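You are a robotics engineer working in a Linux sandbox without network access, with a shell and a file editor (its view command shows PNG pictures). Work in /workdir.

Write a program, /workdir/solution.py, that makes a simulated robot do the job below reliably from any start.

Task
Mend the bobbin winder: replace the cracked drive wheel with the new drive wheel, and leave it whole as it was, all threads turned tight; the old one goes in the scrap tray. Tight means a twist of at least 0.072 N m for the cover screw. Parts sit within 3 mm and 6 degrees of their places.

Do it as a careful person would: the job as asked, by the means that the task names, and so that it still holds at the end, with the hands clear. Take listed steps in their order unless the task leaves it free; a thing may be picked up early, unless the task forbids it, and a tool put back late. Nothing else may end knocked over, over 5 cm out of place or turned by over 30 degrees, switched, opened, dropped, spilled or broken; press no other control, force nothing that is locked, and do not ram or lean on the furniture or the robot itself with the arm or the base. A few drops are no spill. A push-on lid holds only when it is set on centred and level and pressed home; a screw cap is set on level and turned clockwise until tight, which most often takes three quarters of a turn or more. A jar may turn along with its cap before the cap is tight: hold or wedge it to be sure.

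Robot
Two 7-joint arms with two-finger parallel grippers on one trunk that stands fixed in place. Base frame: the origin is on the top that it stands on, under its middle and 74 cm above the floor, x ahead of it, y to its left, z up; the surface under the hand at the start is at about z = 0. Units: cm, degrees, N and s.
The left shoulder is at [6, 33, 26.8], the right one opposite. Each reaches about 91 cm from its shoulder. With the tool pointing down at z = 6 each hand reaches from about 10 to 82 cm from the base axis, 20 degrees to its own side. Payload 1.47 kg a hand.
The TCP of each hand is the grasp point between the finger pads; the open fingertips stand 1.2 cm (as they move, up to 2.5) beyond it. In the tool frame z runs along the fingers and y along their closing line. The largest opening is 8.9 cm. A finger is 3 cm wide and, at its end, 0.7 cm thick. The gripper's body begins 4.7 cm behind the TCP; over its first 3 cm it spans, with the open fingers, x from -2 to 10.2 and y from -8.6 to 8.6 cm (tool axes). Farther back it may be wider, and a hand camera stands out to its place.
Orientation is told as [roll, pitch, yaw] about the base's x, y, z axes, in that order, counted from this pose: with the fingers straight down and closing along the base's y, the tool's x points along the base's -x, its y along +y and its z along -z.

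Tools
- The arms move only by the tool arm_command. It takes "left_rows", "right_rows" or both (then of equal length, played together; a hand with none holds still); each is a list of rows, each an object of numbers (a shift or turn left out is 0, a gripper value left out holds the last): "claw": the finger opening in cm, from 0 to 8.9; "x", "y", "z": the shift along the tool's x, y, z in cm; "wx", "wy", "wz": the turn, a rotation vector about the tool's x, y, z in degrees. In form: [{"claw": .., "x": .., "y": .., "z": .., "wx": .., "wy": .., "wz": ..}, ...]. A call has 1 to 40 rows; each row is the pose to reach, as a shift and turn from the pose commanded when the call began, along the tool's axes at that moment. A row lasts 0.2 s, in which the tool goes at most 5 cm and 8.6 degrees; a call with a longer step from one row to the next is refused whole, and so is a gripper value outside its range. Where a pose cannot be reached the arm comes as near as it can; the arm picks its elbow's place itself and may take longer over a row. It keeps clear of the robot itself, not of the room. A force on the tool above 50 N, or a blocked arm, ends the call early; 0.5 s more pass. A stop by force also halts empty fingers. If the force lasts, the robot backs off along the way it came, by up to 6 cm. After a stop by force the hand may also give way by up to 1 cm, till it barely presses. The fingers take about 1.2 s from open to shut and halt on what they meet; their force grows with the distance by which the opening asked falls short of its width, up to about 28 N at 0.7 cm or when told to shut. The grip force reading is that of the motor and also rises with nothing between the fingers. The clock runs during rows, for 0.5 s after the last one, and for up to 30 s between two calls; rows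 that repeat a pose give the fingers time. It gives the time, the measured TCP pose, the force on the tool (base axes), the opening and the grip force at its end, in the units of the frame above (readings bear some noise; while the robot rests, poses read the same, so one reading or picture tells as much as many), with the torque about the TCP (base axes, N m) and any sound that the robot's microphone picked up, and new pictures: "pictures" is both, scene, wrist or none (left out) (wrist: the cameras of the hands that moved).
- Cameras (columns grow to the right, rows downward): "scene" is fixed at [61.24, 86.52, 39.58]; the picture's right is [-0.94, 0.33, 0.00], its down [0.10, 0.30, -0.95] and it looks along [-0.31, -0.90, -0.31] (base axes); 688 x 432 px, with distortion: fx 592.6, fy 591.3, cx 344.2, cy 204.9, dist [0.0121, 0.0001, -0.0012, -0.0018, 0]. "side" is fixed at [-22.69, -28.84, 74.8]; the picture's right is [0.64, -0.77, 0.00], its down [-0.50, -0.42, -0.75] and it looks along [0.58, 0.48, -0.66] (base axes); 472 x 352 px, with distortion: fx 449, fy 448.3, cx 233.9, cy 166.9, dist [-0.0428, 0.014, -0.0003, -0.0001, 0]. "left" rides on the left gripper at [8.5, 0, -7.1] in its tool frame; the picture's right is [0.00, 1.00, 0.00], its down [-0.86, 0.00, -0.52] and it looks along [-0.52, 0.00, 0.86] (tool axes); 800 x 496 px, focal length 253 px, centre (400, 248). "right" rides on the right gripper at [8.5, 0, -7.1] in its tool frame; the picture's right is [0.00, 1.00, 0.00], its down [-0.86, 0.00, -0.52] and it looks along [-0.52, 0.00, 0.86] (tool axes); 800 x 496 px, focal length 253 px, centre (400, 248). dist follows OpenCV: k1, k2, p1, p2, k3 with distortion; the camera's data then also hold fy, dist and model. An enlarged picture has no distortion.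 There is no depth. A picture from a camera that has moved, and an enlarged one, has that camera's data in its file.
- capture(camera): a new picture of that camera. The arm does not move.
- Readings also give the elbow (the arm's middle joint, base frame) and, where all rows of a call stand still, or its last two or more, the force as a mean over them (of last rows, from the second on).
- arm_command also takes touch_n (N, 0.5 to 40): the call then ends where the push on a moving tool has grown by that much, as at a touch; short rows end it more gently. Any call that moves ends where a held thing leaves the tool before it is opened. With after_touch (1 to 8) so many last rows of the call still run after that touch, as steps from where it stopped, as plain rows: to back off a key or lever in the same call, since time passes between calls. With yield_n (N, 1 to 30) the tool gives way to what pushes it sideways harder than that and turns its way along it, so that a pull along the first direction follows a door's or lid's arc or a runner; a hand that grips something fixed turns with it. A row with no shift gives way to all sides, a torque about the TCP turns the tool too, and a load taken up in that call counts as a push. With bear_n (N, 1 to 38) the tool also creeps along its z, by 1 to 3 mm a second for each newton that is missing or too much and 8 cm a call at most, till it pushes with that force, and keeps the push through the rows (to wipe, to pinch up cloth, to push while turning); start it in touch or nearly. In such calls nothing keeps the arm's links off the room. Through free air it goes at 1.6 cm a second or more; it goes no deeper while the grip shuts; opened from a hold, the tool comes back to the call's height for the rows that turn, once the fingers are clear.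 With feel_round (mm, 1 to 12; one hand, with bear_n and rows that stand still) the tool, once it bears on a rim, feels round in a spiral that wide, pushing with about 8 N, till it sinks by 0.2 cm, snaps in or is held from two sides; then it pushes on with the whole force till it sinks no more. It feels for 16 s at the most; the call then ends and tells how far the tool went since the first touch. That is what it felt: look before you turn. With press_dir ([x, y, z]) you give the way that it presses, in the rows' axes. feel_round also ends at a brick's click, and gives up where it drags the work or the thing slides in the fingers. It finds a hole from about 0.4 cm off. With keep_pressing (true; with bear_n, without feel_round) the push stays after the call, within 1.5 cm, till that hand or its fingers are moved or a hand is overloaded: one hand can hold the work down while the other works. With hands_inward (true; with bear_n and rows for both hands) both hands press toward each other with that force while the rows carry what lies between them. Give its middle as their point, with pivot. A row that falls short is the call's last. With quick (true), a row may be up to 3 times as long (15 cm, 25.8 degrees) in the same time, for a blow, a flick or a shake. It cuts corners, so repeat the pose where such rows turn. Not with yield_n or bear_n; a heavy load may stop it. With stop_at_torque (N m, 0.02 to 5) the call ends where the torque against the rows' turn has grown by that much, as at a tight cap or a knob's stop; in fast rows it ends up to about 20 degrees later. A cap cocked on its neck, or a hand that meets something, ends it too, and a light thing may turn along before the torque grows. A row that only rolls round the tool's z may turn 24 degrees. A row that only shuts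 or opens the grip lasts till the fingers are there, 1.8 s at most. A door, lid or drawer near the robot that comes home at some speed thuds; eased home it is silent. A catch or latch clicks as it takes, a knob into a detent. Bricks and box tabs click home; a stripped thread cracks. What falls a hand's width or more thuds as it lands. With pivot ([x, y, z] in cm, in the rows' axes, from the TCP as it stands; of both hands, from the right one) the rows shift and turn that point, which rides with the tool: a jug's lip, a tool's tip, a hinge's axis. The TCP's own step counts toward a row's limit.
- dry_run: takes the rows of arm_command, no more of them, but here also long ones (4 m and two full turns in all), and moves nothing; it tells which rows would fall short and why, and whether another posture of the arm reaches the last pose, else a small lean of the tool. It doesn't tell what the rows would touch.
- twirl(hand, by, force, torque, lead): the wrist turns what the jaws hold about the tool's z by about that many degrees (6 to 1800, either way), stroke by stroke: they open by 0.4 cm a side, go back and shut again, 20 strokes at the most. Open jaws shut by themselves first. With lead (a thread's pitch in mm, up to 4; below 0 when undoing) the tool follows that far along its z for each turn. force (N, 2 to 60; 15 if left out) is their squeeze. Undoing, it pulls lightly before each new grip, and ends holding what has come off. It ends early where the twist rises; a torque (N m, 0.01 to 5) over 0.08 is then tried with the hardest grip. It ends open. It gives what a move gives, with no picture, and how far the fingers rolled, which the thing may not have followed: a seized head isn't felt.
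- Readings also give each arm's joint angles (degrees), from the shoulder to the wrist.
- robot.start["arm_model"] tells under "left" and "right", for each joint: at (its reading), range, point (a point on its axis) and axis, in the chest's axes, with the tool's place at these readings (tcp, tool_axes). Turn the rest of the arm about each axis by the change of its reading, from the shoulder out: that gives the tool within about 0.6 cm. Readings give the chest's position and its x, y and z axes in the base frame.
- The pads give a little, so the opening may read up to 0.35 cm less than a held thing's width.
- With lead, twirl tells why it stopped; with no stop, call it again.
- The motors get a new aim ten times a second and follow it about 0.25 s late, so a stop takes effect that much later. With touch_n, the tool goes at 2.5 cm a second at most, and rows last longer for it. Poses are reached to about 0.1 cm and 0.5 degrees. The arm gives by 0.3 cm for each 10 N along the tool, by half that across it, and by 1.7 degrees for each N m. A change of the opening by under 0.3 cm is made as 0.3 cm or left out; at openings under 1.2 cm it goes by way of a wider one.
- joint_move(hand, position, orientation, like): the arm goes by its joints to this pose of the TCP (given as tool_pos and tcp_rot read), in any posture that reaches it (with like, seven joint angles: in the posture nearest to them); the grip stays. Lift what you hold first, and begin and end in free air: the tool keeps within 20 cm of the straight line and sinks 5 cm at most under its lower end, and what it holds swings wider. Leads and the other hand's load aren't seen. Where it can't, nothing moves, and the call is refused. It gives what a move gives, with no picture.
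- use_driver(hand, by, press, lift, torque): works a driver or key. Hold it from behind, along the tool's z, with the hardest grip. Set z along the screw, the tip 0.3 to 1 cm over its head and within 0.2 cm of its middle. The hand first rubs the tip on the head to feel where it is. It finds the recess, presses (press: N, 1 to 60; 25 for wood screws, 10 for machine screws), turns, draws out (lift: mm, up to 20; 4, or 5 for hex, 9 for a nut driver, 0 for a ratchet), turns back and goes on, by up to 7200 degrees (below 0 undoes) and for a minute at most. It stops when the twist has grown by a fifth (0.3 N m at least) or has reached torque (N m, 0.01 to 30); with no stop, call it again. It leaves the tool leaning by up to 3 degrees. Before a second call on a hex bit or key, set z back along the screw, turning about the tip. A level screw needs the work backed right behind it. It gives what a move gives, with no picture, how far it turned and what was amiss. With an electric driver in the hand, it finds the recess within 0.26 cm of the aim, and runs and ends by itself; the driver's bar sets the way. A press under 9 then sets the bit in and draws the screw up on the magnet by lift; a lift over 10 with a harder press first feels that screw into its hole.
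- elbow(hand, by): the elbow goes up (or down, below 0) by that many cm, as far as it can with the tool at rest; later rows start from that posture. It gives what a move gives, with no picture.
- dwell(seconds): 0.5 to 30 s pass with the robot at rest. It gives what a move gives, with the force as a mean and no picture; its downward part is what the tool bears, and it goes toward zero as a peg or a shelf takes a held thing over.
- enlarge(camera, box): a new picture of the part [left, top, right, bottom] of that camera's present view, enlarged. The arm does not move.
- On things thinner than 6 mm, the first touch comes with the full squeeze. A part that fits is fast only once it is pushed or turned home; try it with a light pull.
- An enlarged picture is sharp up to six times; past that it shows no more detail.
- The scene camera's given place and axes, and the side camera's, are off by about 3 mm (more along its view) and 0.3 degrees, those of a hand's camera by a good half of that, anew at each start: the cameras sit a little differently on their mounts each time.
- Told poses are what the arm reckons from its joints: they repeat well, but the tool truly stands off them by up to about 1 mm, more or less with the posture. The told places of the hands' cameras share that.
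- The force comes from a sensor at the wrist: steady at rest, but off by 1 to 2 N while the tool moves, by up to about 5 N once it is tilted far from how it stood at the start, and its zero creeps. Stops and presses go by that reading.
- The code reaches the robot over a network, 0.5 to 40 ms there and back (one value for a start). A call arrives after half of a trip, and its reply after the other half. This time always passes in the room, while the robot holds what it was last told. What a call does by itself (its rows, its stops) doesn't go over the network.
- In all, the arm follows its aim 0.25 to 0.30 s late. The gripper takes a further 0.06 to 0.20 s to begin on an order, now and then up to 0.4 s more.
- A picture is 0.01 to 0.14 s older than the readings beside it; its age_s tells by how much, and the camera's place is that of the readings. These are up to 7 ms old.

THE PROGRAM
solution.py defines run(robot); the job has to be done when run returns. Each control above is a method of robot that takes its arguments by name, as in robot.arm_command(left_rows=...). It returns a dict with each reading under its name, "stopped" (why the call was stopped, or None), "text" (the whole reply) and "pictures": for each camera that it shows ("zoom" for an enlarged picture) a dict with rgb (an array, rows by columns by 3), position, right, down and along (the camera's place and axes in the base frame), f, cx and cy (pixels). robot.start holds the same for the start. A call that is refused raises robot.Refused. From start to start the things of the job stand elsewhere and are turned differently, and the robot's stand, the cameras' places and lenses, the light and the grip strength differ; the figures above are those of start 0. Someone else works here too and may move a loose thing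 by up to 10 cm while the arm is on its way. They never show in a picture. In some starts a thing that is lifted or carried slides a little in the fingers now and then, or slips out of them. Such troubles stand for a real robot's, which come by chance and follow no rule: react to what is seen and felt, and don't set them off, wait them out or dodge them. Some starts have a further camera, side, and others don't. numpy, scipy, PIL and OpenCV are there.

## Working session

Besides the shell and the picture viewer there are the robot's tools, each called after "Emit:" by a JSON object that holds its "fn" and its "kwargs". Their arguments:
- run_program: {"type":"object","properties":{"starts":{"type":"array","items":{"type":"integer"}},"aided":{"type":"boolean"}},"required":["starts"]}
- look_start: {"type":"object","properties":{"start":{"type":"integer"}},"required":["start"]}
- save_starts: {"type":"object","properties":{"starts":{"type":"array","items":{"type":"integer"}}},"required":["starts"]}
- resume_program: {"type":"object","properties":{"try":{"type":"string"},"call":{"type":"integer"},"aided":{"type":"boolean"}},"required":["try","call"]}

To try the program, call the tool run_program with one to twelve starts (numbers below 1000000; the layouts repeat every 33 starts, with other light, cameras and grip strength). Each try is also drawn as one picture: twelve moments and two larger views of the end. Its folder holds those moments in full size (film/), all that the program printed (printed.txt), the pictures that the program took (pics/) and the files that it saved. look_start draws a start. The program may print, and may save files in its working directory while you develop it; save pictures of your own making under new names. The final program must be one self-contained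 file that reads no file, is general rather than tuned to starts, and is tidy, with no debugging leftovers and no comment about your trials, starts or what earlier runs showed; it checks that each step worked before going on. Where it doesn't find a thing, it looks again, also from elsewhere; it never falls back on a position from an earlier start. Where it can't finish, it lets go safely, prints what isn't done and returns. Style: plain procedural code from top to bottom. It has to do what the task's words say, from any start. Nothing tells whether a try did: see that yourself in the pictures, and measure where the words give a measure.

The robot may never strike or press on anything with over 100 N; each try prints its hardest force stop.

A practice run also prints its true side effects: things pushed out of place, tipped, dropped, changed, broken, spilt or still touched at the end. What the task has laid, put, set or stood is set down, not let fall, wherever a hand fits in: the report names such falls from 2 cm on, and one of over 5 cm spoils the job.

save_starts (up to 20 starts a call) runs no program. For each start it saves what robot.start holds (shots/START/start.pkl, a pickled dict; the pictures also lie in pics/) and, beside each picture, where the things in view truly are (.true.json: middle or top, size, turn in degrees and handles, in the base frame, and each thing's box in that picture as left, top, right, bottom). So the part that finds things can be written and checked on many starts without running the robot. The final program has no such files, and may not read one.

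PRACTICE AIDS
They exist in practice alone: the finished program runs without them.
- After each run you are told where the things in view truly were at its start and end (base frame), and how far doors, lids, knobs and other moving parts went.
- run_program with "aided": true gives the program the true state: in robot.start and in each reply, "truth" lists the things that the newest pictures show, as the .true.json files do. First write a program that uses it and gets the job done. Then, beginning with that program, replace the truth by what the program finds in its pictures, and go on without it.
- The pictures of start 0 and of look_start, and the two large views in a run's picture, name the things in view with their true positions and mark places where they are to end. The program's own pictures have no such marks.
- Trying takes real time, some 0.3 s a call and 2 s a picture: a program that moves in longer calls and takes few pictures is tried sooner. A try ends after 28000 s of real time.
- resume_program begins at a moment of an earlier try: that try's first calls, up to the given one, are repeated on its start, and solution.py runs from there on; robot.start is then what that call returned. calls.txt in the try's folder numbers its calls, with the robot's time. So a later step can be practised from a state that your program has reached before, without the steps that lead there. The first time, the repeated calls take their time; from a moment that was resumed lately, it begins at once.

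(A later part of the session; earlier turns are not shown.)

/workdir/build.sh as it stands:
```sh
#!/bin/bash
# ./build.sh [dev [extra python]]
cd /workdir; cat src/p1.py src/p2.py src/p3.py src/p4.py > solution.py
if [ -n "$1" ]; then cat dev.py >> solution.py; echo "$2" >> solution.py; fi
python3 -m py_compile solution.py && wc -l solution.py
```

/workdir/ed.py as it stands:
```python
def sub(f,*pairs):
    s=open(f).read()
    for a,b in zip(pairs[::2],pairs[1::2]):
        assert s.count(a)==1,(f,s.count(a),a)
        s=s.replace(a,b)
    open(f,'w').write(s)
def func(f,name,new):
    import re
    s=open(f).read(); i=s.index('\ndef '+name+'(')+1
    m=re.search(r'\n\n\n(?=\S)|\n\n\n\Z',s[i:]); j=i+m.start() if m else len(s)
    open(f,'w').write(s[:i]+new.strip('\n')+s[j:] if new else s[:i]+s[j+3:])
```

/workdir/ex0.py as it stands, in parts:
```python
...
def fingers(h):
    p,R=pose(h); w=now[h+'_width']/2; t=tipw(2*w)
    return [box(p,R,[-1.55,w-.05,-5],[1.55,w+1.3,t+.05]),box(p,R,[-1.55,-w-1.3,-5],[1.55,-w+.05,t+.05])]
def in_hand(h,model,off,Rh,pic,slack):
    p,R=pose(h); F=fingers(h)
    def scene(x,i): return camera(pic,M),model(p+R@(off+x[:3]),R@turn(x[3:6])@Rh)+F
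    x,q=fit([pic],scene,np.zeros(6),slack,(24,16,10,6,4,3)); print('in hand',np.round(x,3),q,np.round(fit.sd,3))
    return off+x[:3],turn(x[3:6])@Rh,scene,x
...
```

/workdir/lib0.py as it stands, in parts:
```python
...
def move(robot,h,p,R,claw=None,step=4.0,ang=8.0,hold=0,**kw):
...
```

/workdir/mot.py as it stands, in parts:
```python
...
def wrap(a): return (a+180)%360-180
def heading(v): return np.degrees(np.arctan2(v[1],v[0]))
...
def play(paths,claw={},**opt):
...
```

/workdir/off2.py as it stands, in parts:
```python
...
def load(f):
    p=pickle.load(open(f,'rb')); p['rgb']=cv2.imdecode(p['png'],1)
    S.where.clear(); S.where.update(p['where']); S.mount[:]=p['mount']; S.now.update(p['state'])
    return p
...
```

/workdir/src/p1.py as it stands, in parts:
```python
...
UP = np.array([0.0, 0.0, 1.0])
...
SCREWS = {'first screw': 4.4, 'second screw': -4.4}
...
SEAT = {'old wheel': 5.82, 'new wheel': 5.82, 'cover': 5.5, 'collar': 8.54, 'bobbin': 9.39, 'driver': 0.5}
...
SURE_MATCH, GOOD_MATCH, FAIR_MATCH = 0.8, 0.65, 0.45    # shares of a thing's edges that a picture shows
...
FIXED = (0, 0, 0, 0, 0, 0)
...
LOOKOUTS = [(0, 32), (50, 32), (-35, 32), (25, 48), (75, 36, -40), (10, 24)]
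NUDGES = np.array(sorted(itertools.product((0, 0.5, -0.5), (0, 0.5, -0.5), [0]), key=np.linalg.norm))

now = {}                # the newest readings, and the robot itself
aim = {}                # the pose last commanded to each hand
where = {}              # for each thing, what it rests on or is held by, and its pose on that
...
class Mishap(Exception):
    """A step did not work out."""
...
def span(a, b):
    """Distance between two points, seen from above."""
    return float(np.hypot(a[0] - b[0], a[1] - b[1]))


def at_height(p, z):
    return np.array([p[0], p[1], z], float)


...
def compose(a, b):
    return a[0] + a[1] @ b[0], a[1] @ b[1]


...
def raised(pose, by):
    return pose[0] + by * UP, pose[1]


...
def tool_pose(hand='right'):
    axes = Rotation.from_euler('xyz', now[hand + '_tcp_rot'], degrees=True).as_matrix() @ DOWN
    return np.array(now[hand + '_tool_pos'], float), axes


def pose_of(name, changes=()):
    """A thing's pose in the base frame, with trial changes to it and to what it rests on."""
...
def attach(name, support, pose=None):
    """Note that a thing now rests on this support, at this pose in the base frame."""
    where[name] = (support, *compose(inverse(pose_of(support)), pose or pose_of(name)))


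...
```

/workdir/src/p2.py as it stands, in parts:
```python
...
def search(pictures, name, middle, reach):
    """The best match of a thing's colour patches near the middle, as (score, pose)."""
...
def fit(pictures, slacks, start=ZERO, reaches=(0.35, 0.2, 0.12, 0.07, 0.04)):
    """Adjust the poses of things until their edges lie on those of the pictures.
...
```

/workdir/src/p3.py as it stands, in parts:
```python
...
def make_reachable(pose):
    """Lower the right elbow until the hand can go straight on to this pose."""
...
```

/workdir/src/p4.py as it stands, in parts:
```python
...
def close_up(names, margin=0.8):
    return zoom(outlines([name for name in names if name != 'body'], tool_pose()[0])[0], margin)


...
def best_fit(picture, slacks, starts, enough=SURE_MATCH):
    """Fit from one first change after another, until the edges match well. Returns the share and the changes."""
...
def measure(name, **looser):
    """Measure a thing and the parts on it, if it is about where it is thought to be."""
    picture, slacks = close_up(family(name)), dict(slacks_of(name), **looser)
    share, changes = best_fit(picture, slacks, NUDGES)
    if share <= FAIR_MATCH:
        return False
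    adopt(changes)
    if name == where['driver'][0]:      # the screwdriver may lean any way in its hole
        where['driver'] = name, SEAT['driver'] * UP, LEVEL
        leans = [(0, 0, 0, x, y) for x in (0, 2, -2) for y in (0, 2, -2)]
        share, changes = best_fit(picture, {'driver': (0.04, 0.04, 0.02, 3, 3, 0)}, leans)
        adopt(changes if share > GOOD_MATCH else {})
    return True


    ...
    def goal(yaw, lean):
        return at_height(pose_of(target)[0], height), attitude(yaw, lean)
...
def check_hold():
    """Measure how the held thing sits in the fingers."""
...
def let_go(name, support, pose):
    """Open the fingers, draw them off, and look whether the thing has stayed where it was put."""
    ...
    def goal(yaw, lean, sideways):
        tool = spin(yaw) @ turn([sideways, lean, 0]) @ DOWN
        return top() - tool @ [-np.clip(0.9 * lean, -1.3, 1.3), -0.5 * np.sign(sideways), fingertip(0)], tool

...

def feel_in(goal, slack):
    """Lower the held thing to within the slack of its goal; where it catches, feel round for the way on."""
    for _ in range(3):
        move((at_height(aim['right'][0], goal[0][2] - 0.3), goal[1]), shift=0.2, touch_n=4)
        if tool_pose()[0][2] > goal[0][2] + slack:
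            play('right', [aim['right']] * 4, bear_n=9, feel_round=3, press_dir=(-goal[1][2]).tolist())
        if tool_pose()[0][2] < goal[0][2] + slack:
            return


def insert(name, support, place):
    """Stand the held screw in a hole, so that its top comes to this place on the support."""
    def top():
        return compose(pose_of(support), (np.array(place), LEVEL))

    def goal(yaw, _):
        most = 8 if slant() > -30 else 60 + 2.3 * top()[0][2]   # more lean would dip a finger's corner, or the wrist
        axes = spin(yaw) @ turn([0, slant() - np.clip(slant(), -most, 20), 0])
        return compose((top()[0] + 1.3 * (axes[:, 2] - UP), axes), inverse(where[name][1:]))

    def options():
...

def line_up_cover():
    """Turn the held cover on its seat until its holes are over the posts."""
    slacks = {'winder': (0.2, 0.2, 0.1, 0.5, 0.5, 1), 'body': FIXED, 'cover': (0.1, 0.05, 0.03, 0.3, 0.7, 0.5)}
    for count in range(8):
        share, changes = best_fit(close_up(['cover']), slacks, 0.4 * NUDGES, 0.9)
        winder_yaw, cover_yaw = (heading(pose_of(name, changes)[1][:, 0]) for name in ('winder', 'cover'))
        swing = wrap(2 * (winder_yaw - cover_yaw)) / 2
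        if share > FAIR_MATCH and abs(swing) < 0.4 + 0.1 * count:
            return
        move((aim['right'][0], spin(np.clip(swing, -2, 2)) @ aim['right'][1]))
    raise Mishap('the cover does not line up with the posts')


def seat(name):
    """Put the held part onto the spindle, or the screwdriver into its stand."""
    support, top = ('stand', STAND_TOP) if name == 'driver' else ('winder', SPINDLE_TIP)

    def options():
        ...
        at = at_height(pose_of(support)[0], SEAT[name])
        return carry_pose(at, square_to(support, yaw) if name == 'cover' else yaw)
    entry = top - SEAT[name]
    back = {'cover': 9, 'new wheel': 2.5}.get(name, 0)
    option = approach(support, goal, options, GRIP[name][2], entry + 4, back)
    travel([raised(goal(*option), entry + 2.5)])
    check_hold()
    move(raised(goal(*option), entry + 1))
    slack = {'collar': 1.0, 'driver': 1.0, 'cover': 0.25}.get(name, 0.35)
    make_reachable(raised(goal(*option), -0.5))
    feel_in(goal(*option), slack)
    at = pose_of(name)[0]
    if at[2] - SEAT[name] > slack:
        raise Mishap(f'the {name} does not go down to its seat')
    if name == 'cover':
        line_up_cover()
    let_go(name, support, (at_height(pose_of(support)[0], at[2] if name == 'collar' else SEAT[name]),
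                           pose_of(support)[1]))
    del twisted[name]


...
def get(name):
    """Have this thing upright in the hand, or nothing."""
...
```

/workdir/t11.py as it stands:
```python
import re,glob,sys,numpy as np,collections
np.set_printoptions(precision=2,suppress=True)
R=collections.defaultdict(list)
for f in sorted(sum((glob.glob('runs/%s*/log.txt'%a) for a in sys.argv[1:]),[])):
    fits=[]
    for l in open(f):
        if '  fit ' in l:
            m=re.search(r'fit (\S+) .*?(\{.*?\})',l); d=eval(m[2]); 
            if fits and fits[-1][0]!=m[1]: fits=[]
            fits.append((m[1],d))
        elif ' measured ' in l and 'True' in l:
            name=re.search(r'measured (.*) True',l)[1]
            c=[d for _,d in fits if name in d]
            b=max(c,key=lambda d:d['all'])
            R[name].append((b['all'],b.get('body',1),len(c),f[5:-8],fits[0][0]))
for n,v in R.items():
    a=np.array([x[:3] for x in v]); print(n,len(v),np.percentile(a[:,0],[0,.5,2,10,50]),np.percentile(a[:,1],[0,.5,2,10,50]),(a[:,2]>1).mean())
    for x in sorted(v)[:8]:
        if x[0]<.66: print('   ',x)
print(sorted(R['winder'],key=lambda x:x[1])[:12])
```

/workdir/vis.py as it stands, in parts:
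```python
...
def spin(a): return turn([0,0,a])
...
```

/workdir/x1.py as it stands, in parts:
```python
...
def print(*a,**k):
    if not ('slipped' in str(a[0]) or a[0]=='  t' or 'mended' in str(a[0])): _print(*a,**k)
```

```bash
cd /workdir && sed -i "s/elif ' measured ' in l and 'True' in l:/elif re.search(r'  measured [a-z ]+ True',l):/" t11.py && python3 t11.py 088 092 093 094 097
```

```text
winder 1067 [0.49 0.59 0.71 0.8  0.89] [0.   0.18 0.33 0.62 0.95] 0.09653233364573571
    (0.49, 0.26, 9, '094_start181', '005_winder')
    (0.53, 0.69, 9, '097_start215', '007_winder')
    (0.55, 0.67, 9, '093_start211', '005_winder')
    (0.56, 0.35, 5, '088_start154', '005_winder')
    (0.58, 0.49, 9, '097_start239', '007_winder')
    (0.58, 0.68, 9, '094_start188', '005_winder')
    (0.61, 0.21, 9, '094_start182', '007_winder')
    (0.61, 0.58, 5, '088_start139', '005_winder')
stand 344 [0.49 0.66 0.76 0.83 0.91] [1. 1. 1. 1. 1.] 0.055232558139534885
    (0.49, 1, 5, '088_start169', '052_stand')
new wheel 69 [0.94 0.94 0.95 0.96 0.98] [1. 1. 1. 1. 1.] 0.11594202898550725
cover 53 [0.72 0.72 0.73 0.86 0.93] [1. 1. 1. 1. 1.] 0.03773584905660377
collar 52 [0.89 0.89 0.89 0.92 0.95] [1. 1. 1. 1. 1.] 0.0
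bobbin 49 [0.86 0.86 0.87 0.87 0.91] [1. 1. 1. 1. 1.] 0.0
[(0.78, 0.0, 9, '097_start212', '054_winder'), (0.82, 0.0, 1, '097_start229', '037_winder'), (0.76, 0.07, 1, '088_start175', '049_winder'), (0.77, 0.08, 9, '093_start166', '020_winder'), (0.73, 0.14, 9, '094_start172', '059_winder'), (0.78, 0.17, 9, '093_start168', '051_winder'), (0.82, 0.19, 5, '094_start193', '005_winder'), (0.69, 0.2, 9, '093_start211', '057_winder'), (0.61, 0.21, 9, '094_start182', '007_winder'), (0.88, 0.21, 1, '097_start208', '015_winder'), (0.9, 0.25, 1, '093_start168', '020_winder'), (0.89, 0.25, 1, '094_start192', '014_winder')]
```

```bash
cd /workdir && for r in 075 077 080 088 092 093 094 095 097 098; do grep -H "Trying\|Stopped\|Also" runs/${r}_start*/printed.txt; done | sed 's/runs\///; s/\/printed.txt:/ /; s/Not done.*//' | cut -c1-130 | uniq -c | awk '$2>"088"' | head -70
```

```text
      1 088_start140 Trying again: the fingers did not close on the new wheel.
      1 088_start143 Trying again: the first screw slipped out of the fingers.
      1 088_start143 Trying again: the fingers did not close on the first screw.
      1 088_start143 Trying again: the first screw slipped out of the fingers.
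      2 088_start143 Trying again: the first screw is nowhere to be seen.
      1 088_start143 Stopped: the hand cannot get at the first screw. 
      1 088_start144 Trying again: the fingers did not close on the new wheel.
      1 088_start146 Trying again: the first screw has swung in the fingers.
      1 088_start169 Trying again: the driver does not come free.
      1 088_start180 Trying again: the fingers did not close on the new wheel.
      1 088_start180 Trying again: the right arm cannot reach down there.
      1 088_start180 Trying again: the hand cannot get at the winder.
      5 088_start185 Trying again: the hand cannot get at the winder.
      1 088_start185 Stopped: the hand cannot get at the winder. 
      1 093_start164 Trying again: the second screw does not come free.
      1 093_start164 Trying again: the fingers did not close on the new wheel.
      1 093_start168 Trying again: the hand cannot get at the winder.
      1 093_start171 Trying again: the cover slipped out of the fingers.
      1 093_start171 Trying again: the hand cannot get at the cover.
      1 093_start171 Trying again: the fingers did not close on the new wheel.
      1 093_start177 Trying again: the fingers did not close on the new wheel.
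      1 093_start211 Trying again: the cover does not go down to its seat.
      1 094_start172 Trying again: the fingers did not close on the new wheel.
      1 094_start182 Trying again: the fingers did not close on the collar.
      1 094_start191 Trying again: the old wheel slipped out of the fingers.
      1 094_start194 Trying again: the fingers did not close on the new wheel.
      1 094_start194 Trying again: the new wheel slipped out of the fingers.
      1 095_start197 Trying again: the fingers did not close on the new wheel.
      5 095_start198 Trying again: the hand cannot get at the winder.
      1 095_start198 Stopped: the hand cannot get at the winder. 
      1 095_start201 Trying again: the hand cannot get at the winder.
      1 095_start206 Trying again: the fingers did not close on the collar.
      1 097_start208 Trying again: the new wheel does not go down to its seat.
      1 097_start210 Trying again: the cover slipped out of the fingers.
      1 097_start216 Trying again: the fingers do not get down round the collar.
      1 097_start216 Trying again: the first screw does not come free.
      1 098_start220 Trying again: the cover does not go down to its seat.
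      1 098_start220 Trying again: the second screw has not stayed where it was put.
      4 098_start220 Trying again: cannot get a good look at the winder.
      1 098_start220 Stopped: cannot get a good look at the winder. 
      1 098_start225 Trying again: the fingers did not close on the collar.
      1 098_start226 Trying again: the collar slipped out of the fingers.
      1 098_start226 Trying again: the fingers did not close on the collar.
```

```bash
cd /workdir && cat > t12.py <<'EOF'
import re,glob,sys,collections
R=collections.defaultdict(list);N=collections.Counter()
for f in sorted(sum((glob.glob('runs/%s*/log.txt'%a) for a in sys.argv[1:]),[])):
    cur=None;pt=0;pz=None
    for l in open(f):
        m=re.search(r'> (seat|insert|take|park) (\w+( wheel| screw)?)',l)
        if m: cur=m[1]+' '+m[2]; N[cur]+=1
        try: t=float(l.split()[0])
        except: continue
        h=re.search(r"'held', array\(\[(.*?)\]",l); z=float(h[1].split(',')[2]) if h else None
        if 'feel_round' in l: R[cur].append((f[5:8]+':'+f[14:-8],pz,z,round(t-pt)))
        pt=t; pz=z or pz
for k,v in R.items():
    print(k,N[k],len(v)); print('   ',*[x for x in v if x[3]>7 or 'cover' in k])
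EOF
python3 t12.py 088 092 093 094 097 | tr -d "'," | cut -c1-1500
```

```text
insert first screw 107 18
    (088:140 9.66 9.25 8) (088:146 9.99 9.84 17) (088:146 9.83 9.63 17) (088:146 9.6 9.31 17) (088:146 9.89 9.15 10) (093:211 9.66 9.15 9) (094:172 9.74 9.3 11) (097:208 9.75 9.43 8)
take collar 50 43
    (093:165 10.84 8.65 9) (097:198 10.85 8.67 9) (097:234 10.8 8.59 8)
insert second screw 102 17
    (088:144 5.55 4.85 10) (093:211 9.71 9.25 8) (094:193 9.61 9.19 8)
take bobbin 100 24
    (088:144 10.82 9.29 8) (097:198 10.87 9.41 9) (097:210 10.87 9.39 8)
take new wheel 69 35
    (088:154 7.43 5.9 11) (093:177 8.35 5.8 8) (094:172 8.48 5.89 14) (097:234 8.4 5.83 8)
take cover 112 7
    (088:146 5.94 5.49 10) (088:169 5.95 5.56 7) (092:251 5.89 5.46 9) (093:186 5.86 5.42 17) (093:211 6.04 5.94 17) (093:211 5.94 5.92 4) (093:211 5.92 5.91 5)
```

```bash
cd /workdir && for r in 093_start211 097_start208; do grep -B9 -A1 "MISHAP.*its seat" runs/$r/log.txt | cut -c1-230; echo; done
```

```text
 450.6 #325   fit 039_cover [0. 0. 0.] {'cover': 0.96, 'all': 0.96, 'count': 167.0} ('cover', array([ 0.02, -0.01, -0.02, -0.12, -0.11,  0.09]))
 450.6 #325   fit 039_cover [0. 0. 0.] {'cover': 0.97, 'all': 0.97, 'count': 168.0} ('cover', array([ 0.01, -0.01, -0.02, -0.11, -0.13,  0.1 ]))
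 451.7 #326     r 1  [21.74, -12.97, 15.1] [0.0, -0.1, -83.1] F [0.5, 0.4, -0.3] T 0.0 w 5.81 el 53 J7 -42 ('held', array([ 21.73, -12.96,  12.05]))  
 459.0 #328     r 35 {'touch_n': 4} [21.77, -12.86, 9.09] [0.0, -0.1, -82.5] F [0.0, -0.1, -0.4] T 0.0 w 5.81 el 55 J7 -42 ('held', array([ 21.76, -12.85,   6.04])) stopped in row 34 (right hand): TOUCH 
 476.1 #329     r 4 {'bear_n': 9, 'feel_round': 3} [21.51, -12.87, 8.99] [-0.1, 0.1, -82.0] F [-3.2, -3.6, 8.6] T -0.2 w 5.81 el 55 J7 -43 ('held', array([ 21.5 , -12.85,   5.94]))  ['the right tool went since the first touch: [-0
 477.2 #330     r 4 {'touch_n': 4} [21.49, -12.88, 8.99] [-0.1, 0.1, -82.0] F [0.1, -0.1, 0.4] T 0.0 w 5.81 el 55 J7 -43 ('held', array([ 21.48, -12.86,   5.94])) stopped in row 3 (right hand): TOUCH 
 481.2 #331     r 4 {'bear_n': 9, 'feel_round': 3} [21.31, -12.68, 8.97] [-0.2, -0.1, -81.8] F [0.2, -0.1, -0.7] T 0.01 w 5.81 el 55 J7 -42 ('held', array([ 21.29, -12.67,   5.92])) stopped in row 4 (right hand): it sank and bears
 482.2 #332     r 4 {'touch_n': 4} [21.33, -12.67, 8.97] [-0.2, -0.2, -82.1] F [0.3, 0.2, -0.9] T 0.0 w 5.81 el 55 J7 -42 ('held', array([ 21.31, -12.66,   5.92])) stopped in row 3 (right hand): TOUCH 
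 487.5 #333     r 4 {'bear_n': 9, 'feel_round': 3} [21.51, -12.83, 8.96] [-0.2, 0.1, -82.7] F [0.1, -0.1, 0.2] T 0.0 w 5.81 el 55 J7 -42 ('held', array([ 21.49, -12.81,   5.91])) stopped in row 4 (right hand): it sank and bears ag
 487.5 #333 MISHAP <run_path>.Mishap: the cover does not go down to its seat
 487.5 #335    truth []

 433.3 #304   fit 034_new_wheel [0. 0. 0.] {'new wheel': 0.99, 'all': 0.99, 'count': 81.0} ('new wheel', array([ 0.04,  0.03, -0.1 , -0.16, -0.02, -0.  ]))
 433.3 #304   fit 034_new_wheel [0. 0. 0.] {'new wheel': 0.82, 'all': 0.82, 'count': 67.0} ('new wheel', array([ 0.02,  0.03, -0.02, -0.17,  0.89,  0.  ]))
 434.3 #305     r 1  [15.24, -17.54, 15.49] [-0.2, 0.1, -73.8] F [-0.6, 0.3, -0.8] T -0.01 w 1.69 el 44 J7 -46 ('held', array([ 15.22, -17.41,  12.06]))  
 441.0 #307     r 33 {'touch_n': 4} [15.23, -17.52, 9.82] [-0.2, 0.1, -73.8] F [-0.6, 0.7, -0.5] T 0.01 w 1.69 el 45 J7 -32 ('held', array([ 15.21, -17.39,   6.39])) stopped in row 31 (right hand): TOUCH 
 446.3 #308     r 4 {'bear_n': 9, 'feel_round': 3} [15.22, -17.63, 9.82] [-0.2, 0.8, -73.9] F [-0.9, -0.5, 0.3] T 0.0 w 1.69 el 44 J7 -31 ('held', array([ 15.19, -17.46,   6.4 ])) stopped in row 4 (right hand): it sank and bears a
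 447.4 #309     r 5 {'touch_n': 4} [15.27, -17.6, 9.82] [-0.3, 0.7, -73.9] F [-1.3, -0.5, -0.2] T -0.01 w 1.69 el 44 J7 -29 ('held', array([ 15.23, -17.44,   6.4 ])) stopped in row 3 (right hand): TOUCH 
 452.6 #310     r 4 {'bear_n': 9, 'feel_round': 3} [15.27, -17.74, 9.83] [0.0, 1.4, -74.1] F [-0.6, 0.6, -0.8] T 0.01 w 1.69 el 42 J7 -26 ('held', array([ 15.24, -17.53,   6.41])) stopped in row 4 (right hand): it sank and bears a
 453.6 #311     r 5 {'touch_n': 4} [15.28, -17.73, 9.83] [-0.2, 1.4, -74.2] F [-0.6, 0.4, -0.2] T 0.01 w 1.69 el 42 J7 -26 ('held', array([ 15.24, -17.53,   6.41])) stopped in row 2 (right hand): TOUCH 
 458.6 #312     r 4 {'bear_n': 9, 'feel_round': 3} [15.34, -17.82, 9.83] [-0.1, 2.0, -74.3] F [-0.9, 0.8, -0.5] T 0.0 w 1.69 el 41 J7 -26 ('held', array([ 15.3 , -17.58,   6.41])) stopped in row 4 (right hand): it sank and bears a
 458.6 #312 MISHAP <run_path>.Mishap: the new wheel does not go down to its seat
 458.6 #314    truth []
```

```bash
cd /workdir && nproc && cat > t13.py <<'EOF'
# synthetic displacement of the winder: does measure() find the right pose?
import os; os.environ['OMP_NUM_THREADS']='1'; os.environ['OPENBLAS_NUM_THREADS']='1'
from off2 import *
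import re,time,multiprocessing as mp
cv2.setNumThreads(1)
items=[]
for f in sorted(glob.glob('runs/09[347]_*/log.txt')):
    last=None;step=0
    for l in open(f):
        if 'STEP' in l: step+=1
        m=re.search(r'  fit (\S+) ',l)
        if m: last=m[1]
        if '  measured winder True' in l and step>2: items.append((f[:-7]+last+'.pkl',step-1))
rng=np.random.default_rng(1); items=[items[k] for k in rng.permutation(len(items))[:int(sys.argv[1])]]
def one(a):
    k,(f,step)=a; p=load(f); S.close_up=lambda *a,**k:p
    S.measure('winder'); at,ax=S.pose_of('winder'); load(f)
    r=np.random.default_rng(k); yaw=r.uniform(-9,9); d=np.r_[r.uniform(-.9,.9,2),0]
    S.attach('winder','table',(at+d,S.spin(yaw)@ax)); t=time.process_time()
    sh=[];f0=S.fit
    def spy(*a,**k):
        c,s=f0(*a,**k); sh.append(s['all']); return c,s
    S.fit=spy; ok=S.measure('winder'); S.fit=f0
    a2,x2=S.pose_of('winder'); e=S.span(a2,at); ey=abs(S.wrap(S.heading(x2[:,0])-S.heading(ax[:,0])))
    return f[5:-4],step,round(yaw,1),ok,round(e,2),round(ey,1),round(max(sh),2),len(sh),round(time.process_time()-t,1)
with mp.Pool(os.cpu_count()) as P: R=P.map(one,list(enumerate(items)),1)
bad=[r for r in R if r[3] and (r[4]>.12 or r[5]>1)]
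print(len(R),'right',sum(r[3] for r in R)-len(bad),'wrong',len(bad),'refused',sum(not r[3] for r in R),'cpu',np.percentile([r[8] for r in R],[50,90,100]))
for r in bad[:14]: print(*r)
EOF
time python3 t13.py 60
```

```text
2
60 right 39 wrong 13 refused 8 cpu [2.45 3.95 5.1 ]
097_start212/039_winder 9 2.5 True 0.09 1.1 0.73 9 1.5
094_start181/032_winder 8 -7.5 True 0.0 8.7 0.47 9 0.9
093_start166/028_winder 7 5.5 True 0.01 3.9 0.74 9 1.6
097_start208/013_winder 3 -3.1 True 0.36 0.0 0.59 9 4.5
094_start194/011_winder 3 8.2 True 0.0 8.3 0.47 9 4.5
097_start239/057_winder 15 -6.7 True 0.03 1.6 0.64 9 3.7
093_start171/044_winder 8 6.3 True 0.0 2.8 0.53 9 0.9
094_start190/035_winder 9 -4.8 True 0.01 2.7 0.77 9 1.4
097_start239/027_winder 6 7.3 True 0.53 0.0 0.53 9 3.1
093_start165/028_winder 7 -6.1 True 0.01 4.2 0.72 9 1.7
093_start177/069_winder 18 8.2 True 0.02 6.9 0.52 9 4.5
093_start170/009_winder 2 7.3 True 0.0 6.4 0.54 9 5.1
093_start171/080_winder 19 -8.8 True 0.0 5.9 0.58 9 4.4
real	1m30.921s
user	2m52.023s
sys	0m7.187s
```

```bash
cd /workdir && cp -r src src_098 && cat ed.py | head -20 && python3 - <<'EOF'
from ed import *
sub('src/p1.py', """NUDGES = np.array(sorted(itertools.product((0, 0.5, -0.5), (0, 0.5, -0.5), [0]), key=np.linalg.norm))
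""", """NUDGES = np.array(sorted(itertools.product((0, 0.5, -0.5), (0, 0.5, -0.5), [0]), key=np.linalg.norm))
SWINGS = np.array([(0, 0, 0, 0, 0, yaw) for yaw in (0, 2.5, -2.5, 5, -5, 8, -8)])
""")
sub('src/p4.py', """    share, changes = best_fit(picture, slacks, NUDGES)
    if share <= FAIR_MATCH:
        return False
""", """    share, changes = best_fit(picture, slacks, NUDGES)
    for offsets in (SWINGS, np.c_[NUDGES, 0 * NUDGES], SWINGS):     # it may have been pushed askew
        if share < SURE_MATCH and slacks[name][5]:
            share, changes = best_fit(picture, slacks, changes[name] + offsets)
    if share <= FAIR_MATCH:
        return False
""")
EOF
time python3 t13.py 100
```

```text
def sub(f,*pairs):
    s=open(f).read()
    for a,b in zip(pairs[::2],pairs[1::2]):
        assert s.count(a)==1,(f,s.count(a),a)
        s=s.replace(a,b)
    open(f,'w').write(s)
def func(f,name,new):
    import re
    s=open(f).read(); i=s.index('\ndef '+name+'(')+1
    m=re.search(r'\n\n\n(?=\S)|\n\n\n\Z',s[i:]); j=i+m.start() if m else len(s)
    open(f,'w').write(s[:i]+new.strip('\n')+s[j:] if new else s[:i]+s[j+3:])
100 right 99 wrong 0 refused 1 cpu [ 2.7   7.91 13.5 ]
real	4m0.968s
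user	7m19.704s
sys	0m20.709s
```

```bash
cd /workdir && python3 - <<'EOF'
from ed import *
sub('src/p4.py', """    slacks = {'winder': (0.2, 0.2, 0.1, 0.5, 0.5, 1), 'body': FIXED, 'cover': (0.1, 0.05, 0.03, 0.3, 0.7, 0.5)}
    for count in range(8):
        share, changes = best_fit(close_up(['cover']), slacks, 0.4 * NUDGES, 0.9)
""", """    slacks = {'winder': (0.2, 0.2, 0.1, 0.5, 0.5, 3), 'body': FIXED, 'cover': (0.1, 0.05, 0.03, 0.3, 0.7, 0.5)}
    attach('winder', 'table', (at_height(pose_of('cover')[0], 0), pose_of('winder')[1]))
    for count in range(8):
        share, changes = best_fit(close_up(['cover']), slacks, SWINGS, 0.9)
""")
EOF
cat > t14.py <<'EOF'
import os; os.environ['OMP_NUM_THREADS']='1'; os.environ['OPENBLAS_NUM_THREADS']='1'
from off2 import *
import re,time,multiprocessing as mp
cv2.setNumThreads(1)
items=[]
for f in sorted(glob.glob('runs/09[2347]_*/log.txt')):
    step=0;seen=False
    for l in open(f):
        if 'STEP' in l: step+=1
        if step==10 and 'touch_n' in l and 'held' in l and re.search(r' 5\.\d+ ?\]',l): seen=True
        m=re.search(r'  fit (\S+_winder) ',l)
        if m and seen and step==10 and "'cover'" in l: items.append(f[:-7]+m[1]+'.pkl'); break
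def one(a):
    k,f=a; out=[]
    p=load(f)
    sl={'winder': (0.2, 0.2, 0.1, 0.5, 0.5, 1), 'body': S.FIXED, 'cover': (0.1, 0.05, 0.03, 0.3, 0.7, 0.5)}
    sh,c=S.best_fit(p,sl,.4*S.NUDGES,.9); sw=lambda c:S.wrap(2*(S.heading(S.pose_of('winder',c)[1][:,0])-S.heading(S.pose_of('cover',c)[1][:,0])))/2
    old=sw(c); s=S.fit([p],sl,c['winder'])[1]
    for yaw in (0,1.5,-3,5.5):
        load(f); S.attach('winder','table',(S.at_height(S.pose_of('cover')[0],0),S.spin(yaw)@S.pose_of('winder')[1]))
        sl['winder']=eval(sys.argv[1]); sh2,c=S.best_fit(p,sl,S.SWINGS,float(sys.argv[2])); out.append(sw(c)-old)
    return f[5:-4],round(old,2),round(s['body'],2),np.array(out)
with mp.Pool(2) as P: R=P.map(one,list(enumerate(items)),1)
E=np.abs([r[3] for r in R]); print(len(R)); print(np.percentile(E,[50,90,100],axis=0)); print(np.percentile(np.abs([r[1] for r in R]),[50,90,100]))
for r in R:
    if abs(r[3]).max()>.7: print(*r)
EOF
time python3 t14.py "(0.2,0.2,0.1,0.5,0.5,3)" 0.9
```

```text
39
[[0.01 0.01 0.02 4.04]
 [0.03 0.03 0.06 5.37]
 [0.05 0.1  0.12 6.11]]
[0.15 0.33 2.48]
092_start179/037_winder 0.05 0.97 [ 0.    0.02 -0.02  4.85]
092_start251/038_winder 0.6 0.91 [-0.01 -0.   -0.02  4.61]
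093_start163/037_winder 0.06 0.94 [ 0.    0.01 -0.02  1.29]
093_start164/043_winder 0.06 0.91 [ 0.    0.01 -0.01  3.35]
093_start165/038_winder -0.02 1.0 [ 0.03  0.02 -0.02  4.97]
093_start170/039_winder -0.21 0.94 [ 0.01  0.02 -0.    4.04]
093_start171/050_winder -0.21 0.91 [-0.    0.01 -0.02  4.08]
093_start177/040_winder 0.24 1.0 [ 0.    0.01 -0.02  4.75]
093_start183/039_winder -0.0 0.94 [ 0.    0.02 -0.02  4.5 ]
093_start211/044_winder -0.21 0.95 [-0.01  0.03 -0.05  4.5 ]
094_start172/046_winder -0.3 0.91 [-0.    0.01 -0.03  4.67]
094_start173/037_winder 0.19 1.0 [-0.    0.01 -0.04  5.35]
094_start174/037_winder 0.15 0.94 [ 0.01  0.04 -0.04  3.19]
094_start181/038_winder -0.35 1.0 [-0.02  0.   -0.07  5.23]
094_start182/040_winder -0.11 1.0 [ 0.02  0.03 -0.    5.22]
094_start187/039_winder -0.24 0.97 [-0.01  0.01 -0.03  2.14]
094_start188/038_winder -0.03 1.0 [-0.04 -0.   -0.12  5.09]
094_start190/037_winder 0.08 0.94 [-0.01  0.   -0.04  3.06]
094_start191/040_winder -0.39 0.94 [-0.04 -0.02 -0.06  4.59]
094_start192/038_winder -0.04 0.96 [-0.01  0.01 -0.03  5.62]
097_start198/041_winder 0.33 0.91 [ 0.01  0.03 -0.01  4.99]
097_start207/040_winder 0.14 1.0 [-0.    0.02 -0.02  5.74]
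097_start209/041_winder -0.16 0.95 [-0.04 -0.   -0.12  5.45]
097_start210/042_winder -0.14 0.91 [-0.01  0.   -0.03  3.6 ]
097_start212/041_winder 0.24 0.97 [ 0.    0.01 -0.02  2.66]
097_start214/040_winder -0.11 0.88 [-0.    0.   -0.02  3.82]
097_start215/040_winder -0.29 1.0 [-0.01  0.   -0.04  6.11]
097_start229/039_winder 0.02 0.97 [ 0.05  0.1  -0.01  2.23]
097_start239/039_winder -0.13 1.0 [-0.    0.01 -0.03  4.67]
real	0m58.807s
user	1m54.522s
sys	0m0.280s
```

```bash
cd /workdir && python3 - <<'EOF'
from ed import *
func('src/p4.py','line_up_cover','''
def line_up_cover():
    """Turn the held cover on its seat until it is square with the winder's body, so its holes are over the posts."""
    slacks = {'winder': (0.2, 0.2, 0.1, 0.5, 0.5, 3), 'body': FIXED, 'cover': (0.1, 0.05, 0.03, 0.3, 0.7, 0.5)}
    for count in range(8):
        attach('winder', 'table', (at_height(pose_of('cover')[0], 0), pose_of('winder')[1]))
        picture = close_up(['cover'])
        changes, shares = max((fit([picture], slacks, swing) for swing in SWINGS),
                              key=lambda hit: max(hit[1]['body'], GOOD_MATCH))
        winder_yaw, cover_yaw = (heading(pose_of(name, changes)[1][:, 0]) for name in ('winder', 'cover'))
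        attach('winder', 'table', (pose_of('winder')[0], spin(winder_yaw)))
        swing = wrap(2 * (winder_yaw - cover_yaw)) / 2
        if shares['all'] > FAIR_MATCH and abs(swing) < 0.4 + 0.1 * count:
            return
        move((aim['right'][0], spin(np.clip(swing, -2, 2)) @ aim['right'][1]))
    raise Mishap('the cover does not line up with the posts')
''')
sub('t14.py',"sh2,c=S.best_fit(p,sl,S.SWINGS,float(sys.argv[2]));","c,_=max((S.fit([p],sl,w) for w in S.SWINGS),key=lambda h:max(h[1]['body'],.65));","(0,1.5,-3,5.5)","(0,-3.7,5.5,-9)")
EOF
time python3 t14.py "(0.2,0.2,0.1,0.5,0.5,3)" 0.9 | head -20
```

```text
39
[[ 0.01  0.03  4.04  9.42]
 [ 0.02  0.07  5.37  9.97]
 [ 0.05  0.15  5.86 10.56]]
[0.15 0.33 2.48]
092_start176/038_winder -0.01 0.88 [ 0.01 -0.02  0.16 -9.78]
092_start179/037_winder 0.05 0.97 [ 0.   -0.03  4.73 -9.96]
092_start251/038_winder 0.6 0.91 [-0.01 -0.06  4.01 -9.65]
093_start160/037_winder 0.1 0.94 [ 0.02 -0.03  0.12 -9.5 ]
093_start163/037_winder 0.06 0.94 [ 0.   -0.03  1.29 -9.42]
093_start164/043_winder 0.06 0.91 [ 0.   -0.01  0.02 -9.21]
093_start165/038_winder -0.02 1.0 [ 0.01 -0.03  5.13 -9.6 ]
093_start166/038_winder -0.11 0.97 [-0.01 -0.04  0.05 -9.35]
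093_start168/043_winder 0.28 0.94 [ 0.01 -0.01  0.1  -9.37]
093_start170/039_winder -0.21 0.94 [  0.01  -0.01   4.04 -10.3 ]
093_start171/050_winder -0.21 0.91 [-0.   -0.03  4.23 -9.41]
093_start177/040_winder 0.24 1.0 [ 0.   -0.03  4.91 -9.08]
093_start183/039_winder -0.0 0.94 [ 0.   -0.02  4.73 -9.51]
093_start186/039_winder 2.48 1.0 [-0.01 -0.07  0.17 -9.65]
093_start211/044_winder -0.21 0.95 [-0.   -0.06  5.86 -9.  ]
real	2m14.289s
user	4m22.417s
sys	0m0.309s
```

```bash
cd /workdir && time python3 t14.py "(0.2,0.2,0.1,0.5,0.5,15)" 0.9 | head -20
```

```text
39
[[0.01 0.01 0.01 0.01]
 [0.03 0.03 0.03 0.03]
 [0.06 0.06 0.08 0.05]]
[0.15 0.33 2.48]
real	2m24.034s
user	4m38.387s
sys	0m0.297s
```

```bash
cd /workdir && python3 - <<'EOF'
from ed import *
sub('src/p4.py',"(0.2, 0.2, 0.1, 0.5, 0.5, 3)","(0.2, 0.2, 0.1, 0.5, 0.5, 15)")
func('src/p4.py','feel_in','''
def feel_in(goal, slack, check):
    """Lower the held thing to within the slack of its goal. Returns whether it got there.

    One that stops a little short is checked, as it may have slid in the fingers. Where it has caught,
    the hand feels round for the way on.
    """
    def gap():
        return tool_pose()[0][2] - goal()[0][2]
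    axes = goal()[1]
    for _ in range(3):
        move((at_height(aim['right'][0], goal()[0][2] - 0.3), axes), shift=0.2, touch_n=4)
        if slack < gap() < slack + 1:
            check()
        if gap() > slack:
            play('right', [aim['right']] * 4, bear_n=9, feel_round=3, press_dir=(-axes[2]).tolist())
        if gap() < slack:
            return True
    return False
''')
EOF
grep -n "feel_in" src/p4.py
```

```text
587:def feel_in(goal, slack, check):
630:            feel_in((at, axes), slack)
693:    feel_in(goal(*option), slack)
```

```bash
cd /workdir && python3 - <<'EOF'
import re,glob,numpy as np
num=lambda s:[float(x) for x in re.findall(r'-?\d+\.?\d*',s)]
A=[];B=[]
for f in sorted(glob.glob('runs/09[2347]_*/log.txt')+glob.glob('runs/088_*/log.txt')):
    n=0
    for l in open(f):
        if '> insert' in l: n=0
        if 'SCREW' in l:
            n+=1; v=num(l.split('SCREW')[1])
            (A if n==1 else B).append(v[6])
            if n==2 and abs(v[6])>.15: print(f[5:-8],l[:110].strip())
for x in A,B: print(len(x),np.percentile(x,[0,1,3,10,50,90,97,99,100]).round(2))
EOF
```

```text
088_start146 518.5 #368   SCREW 50 0.62 0.78 78 [-0.93  0.02  0.19] [25.7  -8.59  9.  ]
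093_start186 483.2 #362   SCREW 46 0.88 0.88 14 [ 0.24 -0.04 -0.24] [ 29.77 -16.59   8.6 ]
093_start211 588.7 #427   SCREW 55 0.92 0.99 13 [ 0.01  0.01 -0.16] [ 21.99 -17.19   8.5 ]
094_start174 314.8 #223   SCREW 23 0.89 0.97 14 [ 0.14 -0.02 -0.19] [ 49.28 -25.54   4.19]
204 [-0.29 -0.19 -0.12 -0.09 -0.02  0.01  0.05  0.07  0.15]
204 [-0.24 -0.16 -0.14 -0.11 -0.02  0.02  0.04  0.07  0.19]
```

```bash
cd /workdir && python3 - <<'EOF'
from ed import *
func('src/p4.py','feel_in','''
def feel_in(goal, slack):
    """Lower the held thing to within the slack of where this pose of the tool brings it. Returns whether it got there.

    A part that stops a little short is looked at, as it may have slid in the fingers. Where it has caught,
    the hand feels round for the way on.
    """
    def gap():
        return pose_of(in_hand())[0][2] - height
    height = compose(goal, where[in_hand()][1:])[0][2]
    for _ in range(3):
        move((aim['right'][0] - (gap() + 0.3) * UP, goal[1]), shift=0.2, touch_n=4)
        if slack < gap() < slack + 1 and in_hand() not in SCREWS:
            check_hold()
        if gap() > slack:
            play('right', [aim['right']] * 4, bear_n=9, feel_round=3, press_dir=(-goal[1][2]).tolist())
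        if gap() < slack:
            return True
    return False
''')
sub('src/p4.py','''    slack = {'collar': 1.0, 'driver': 1.0, 'cover': 0.25}.get(name, 0.35)
    make_reachable(raised(goal(*option), -0.5))
    feel_in(goal(*option), slack)
    at = pose_of(name)[0]
    if at[2] - SEAT[name] > slack:
        raise Mishap(f'the {name} does not go down to its seat')
    if name == 'cover':
        line_up_cover()
    let_go(name, support, (at_height(pose_of(support)[0], at[2] if name == 'collar' else SEAT[name]),
                           pose_of(support)[1]))
''','''    make_reachable(raised(goal(*option), -0.5))
    if not feel_in(goal(*option), {'collar': 1.0, 'driver': 1.0, 'cover': 0.25}.get(name, 0.35)):
        raise Mishap(f'the {name} does not go down to its seat')
    if name == 'cover':
        line_up_cover()
    at, axes = pose_of(support)
    let_go(name, support, (at_height(at, pose_of(name)[0][2] if name == 'collar' else SEAT[name]), axes))
''')
EOF
./build.sh dev ""
```

```text
2122 solution.py
```

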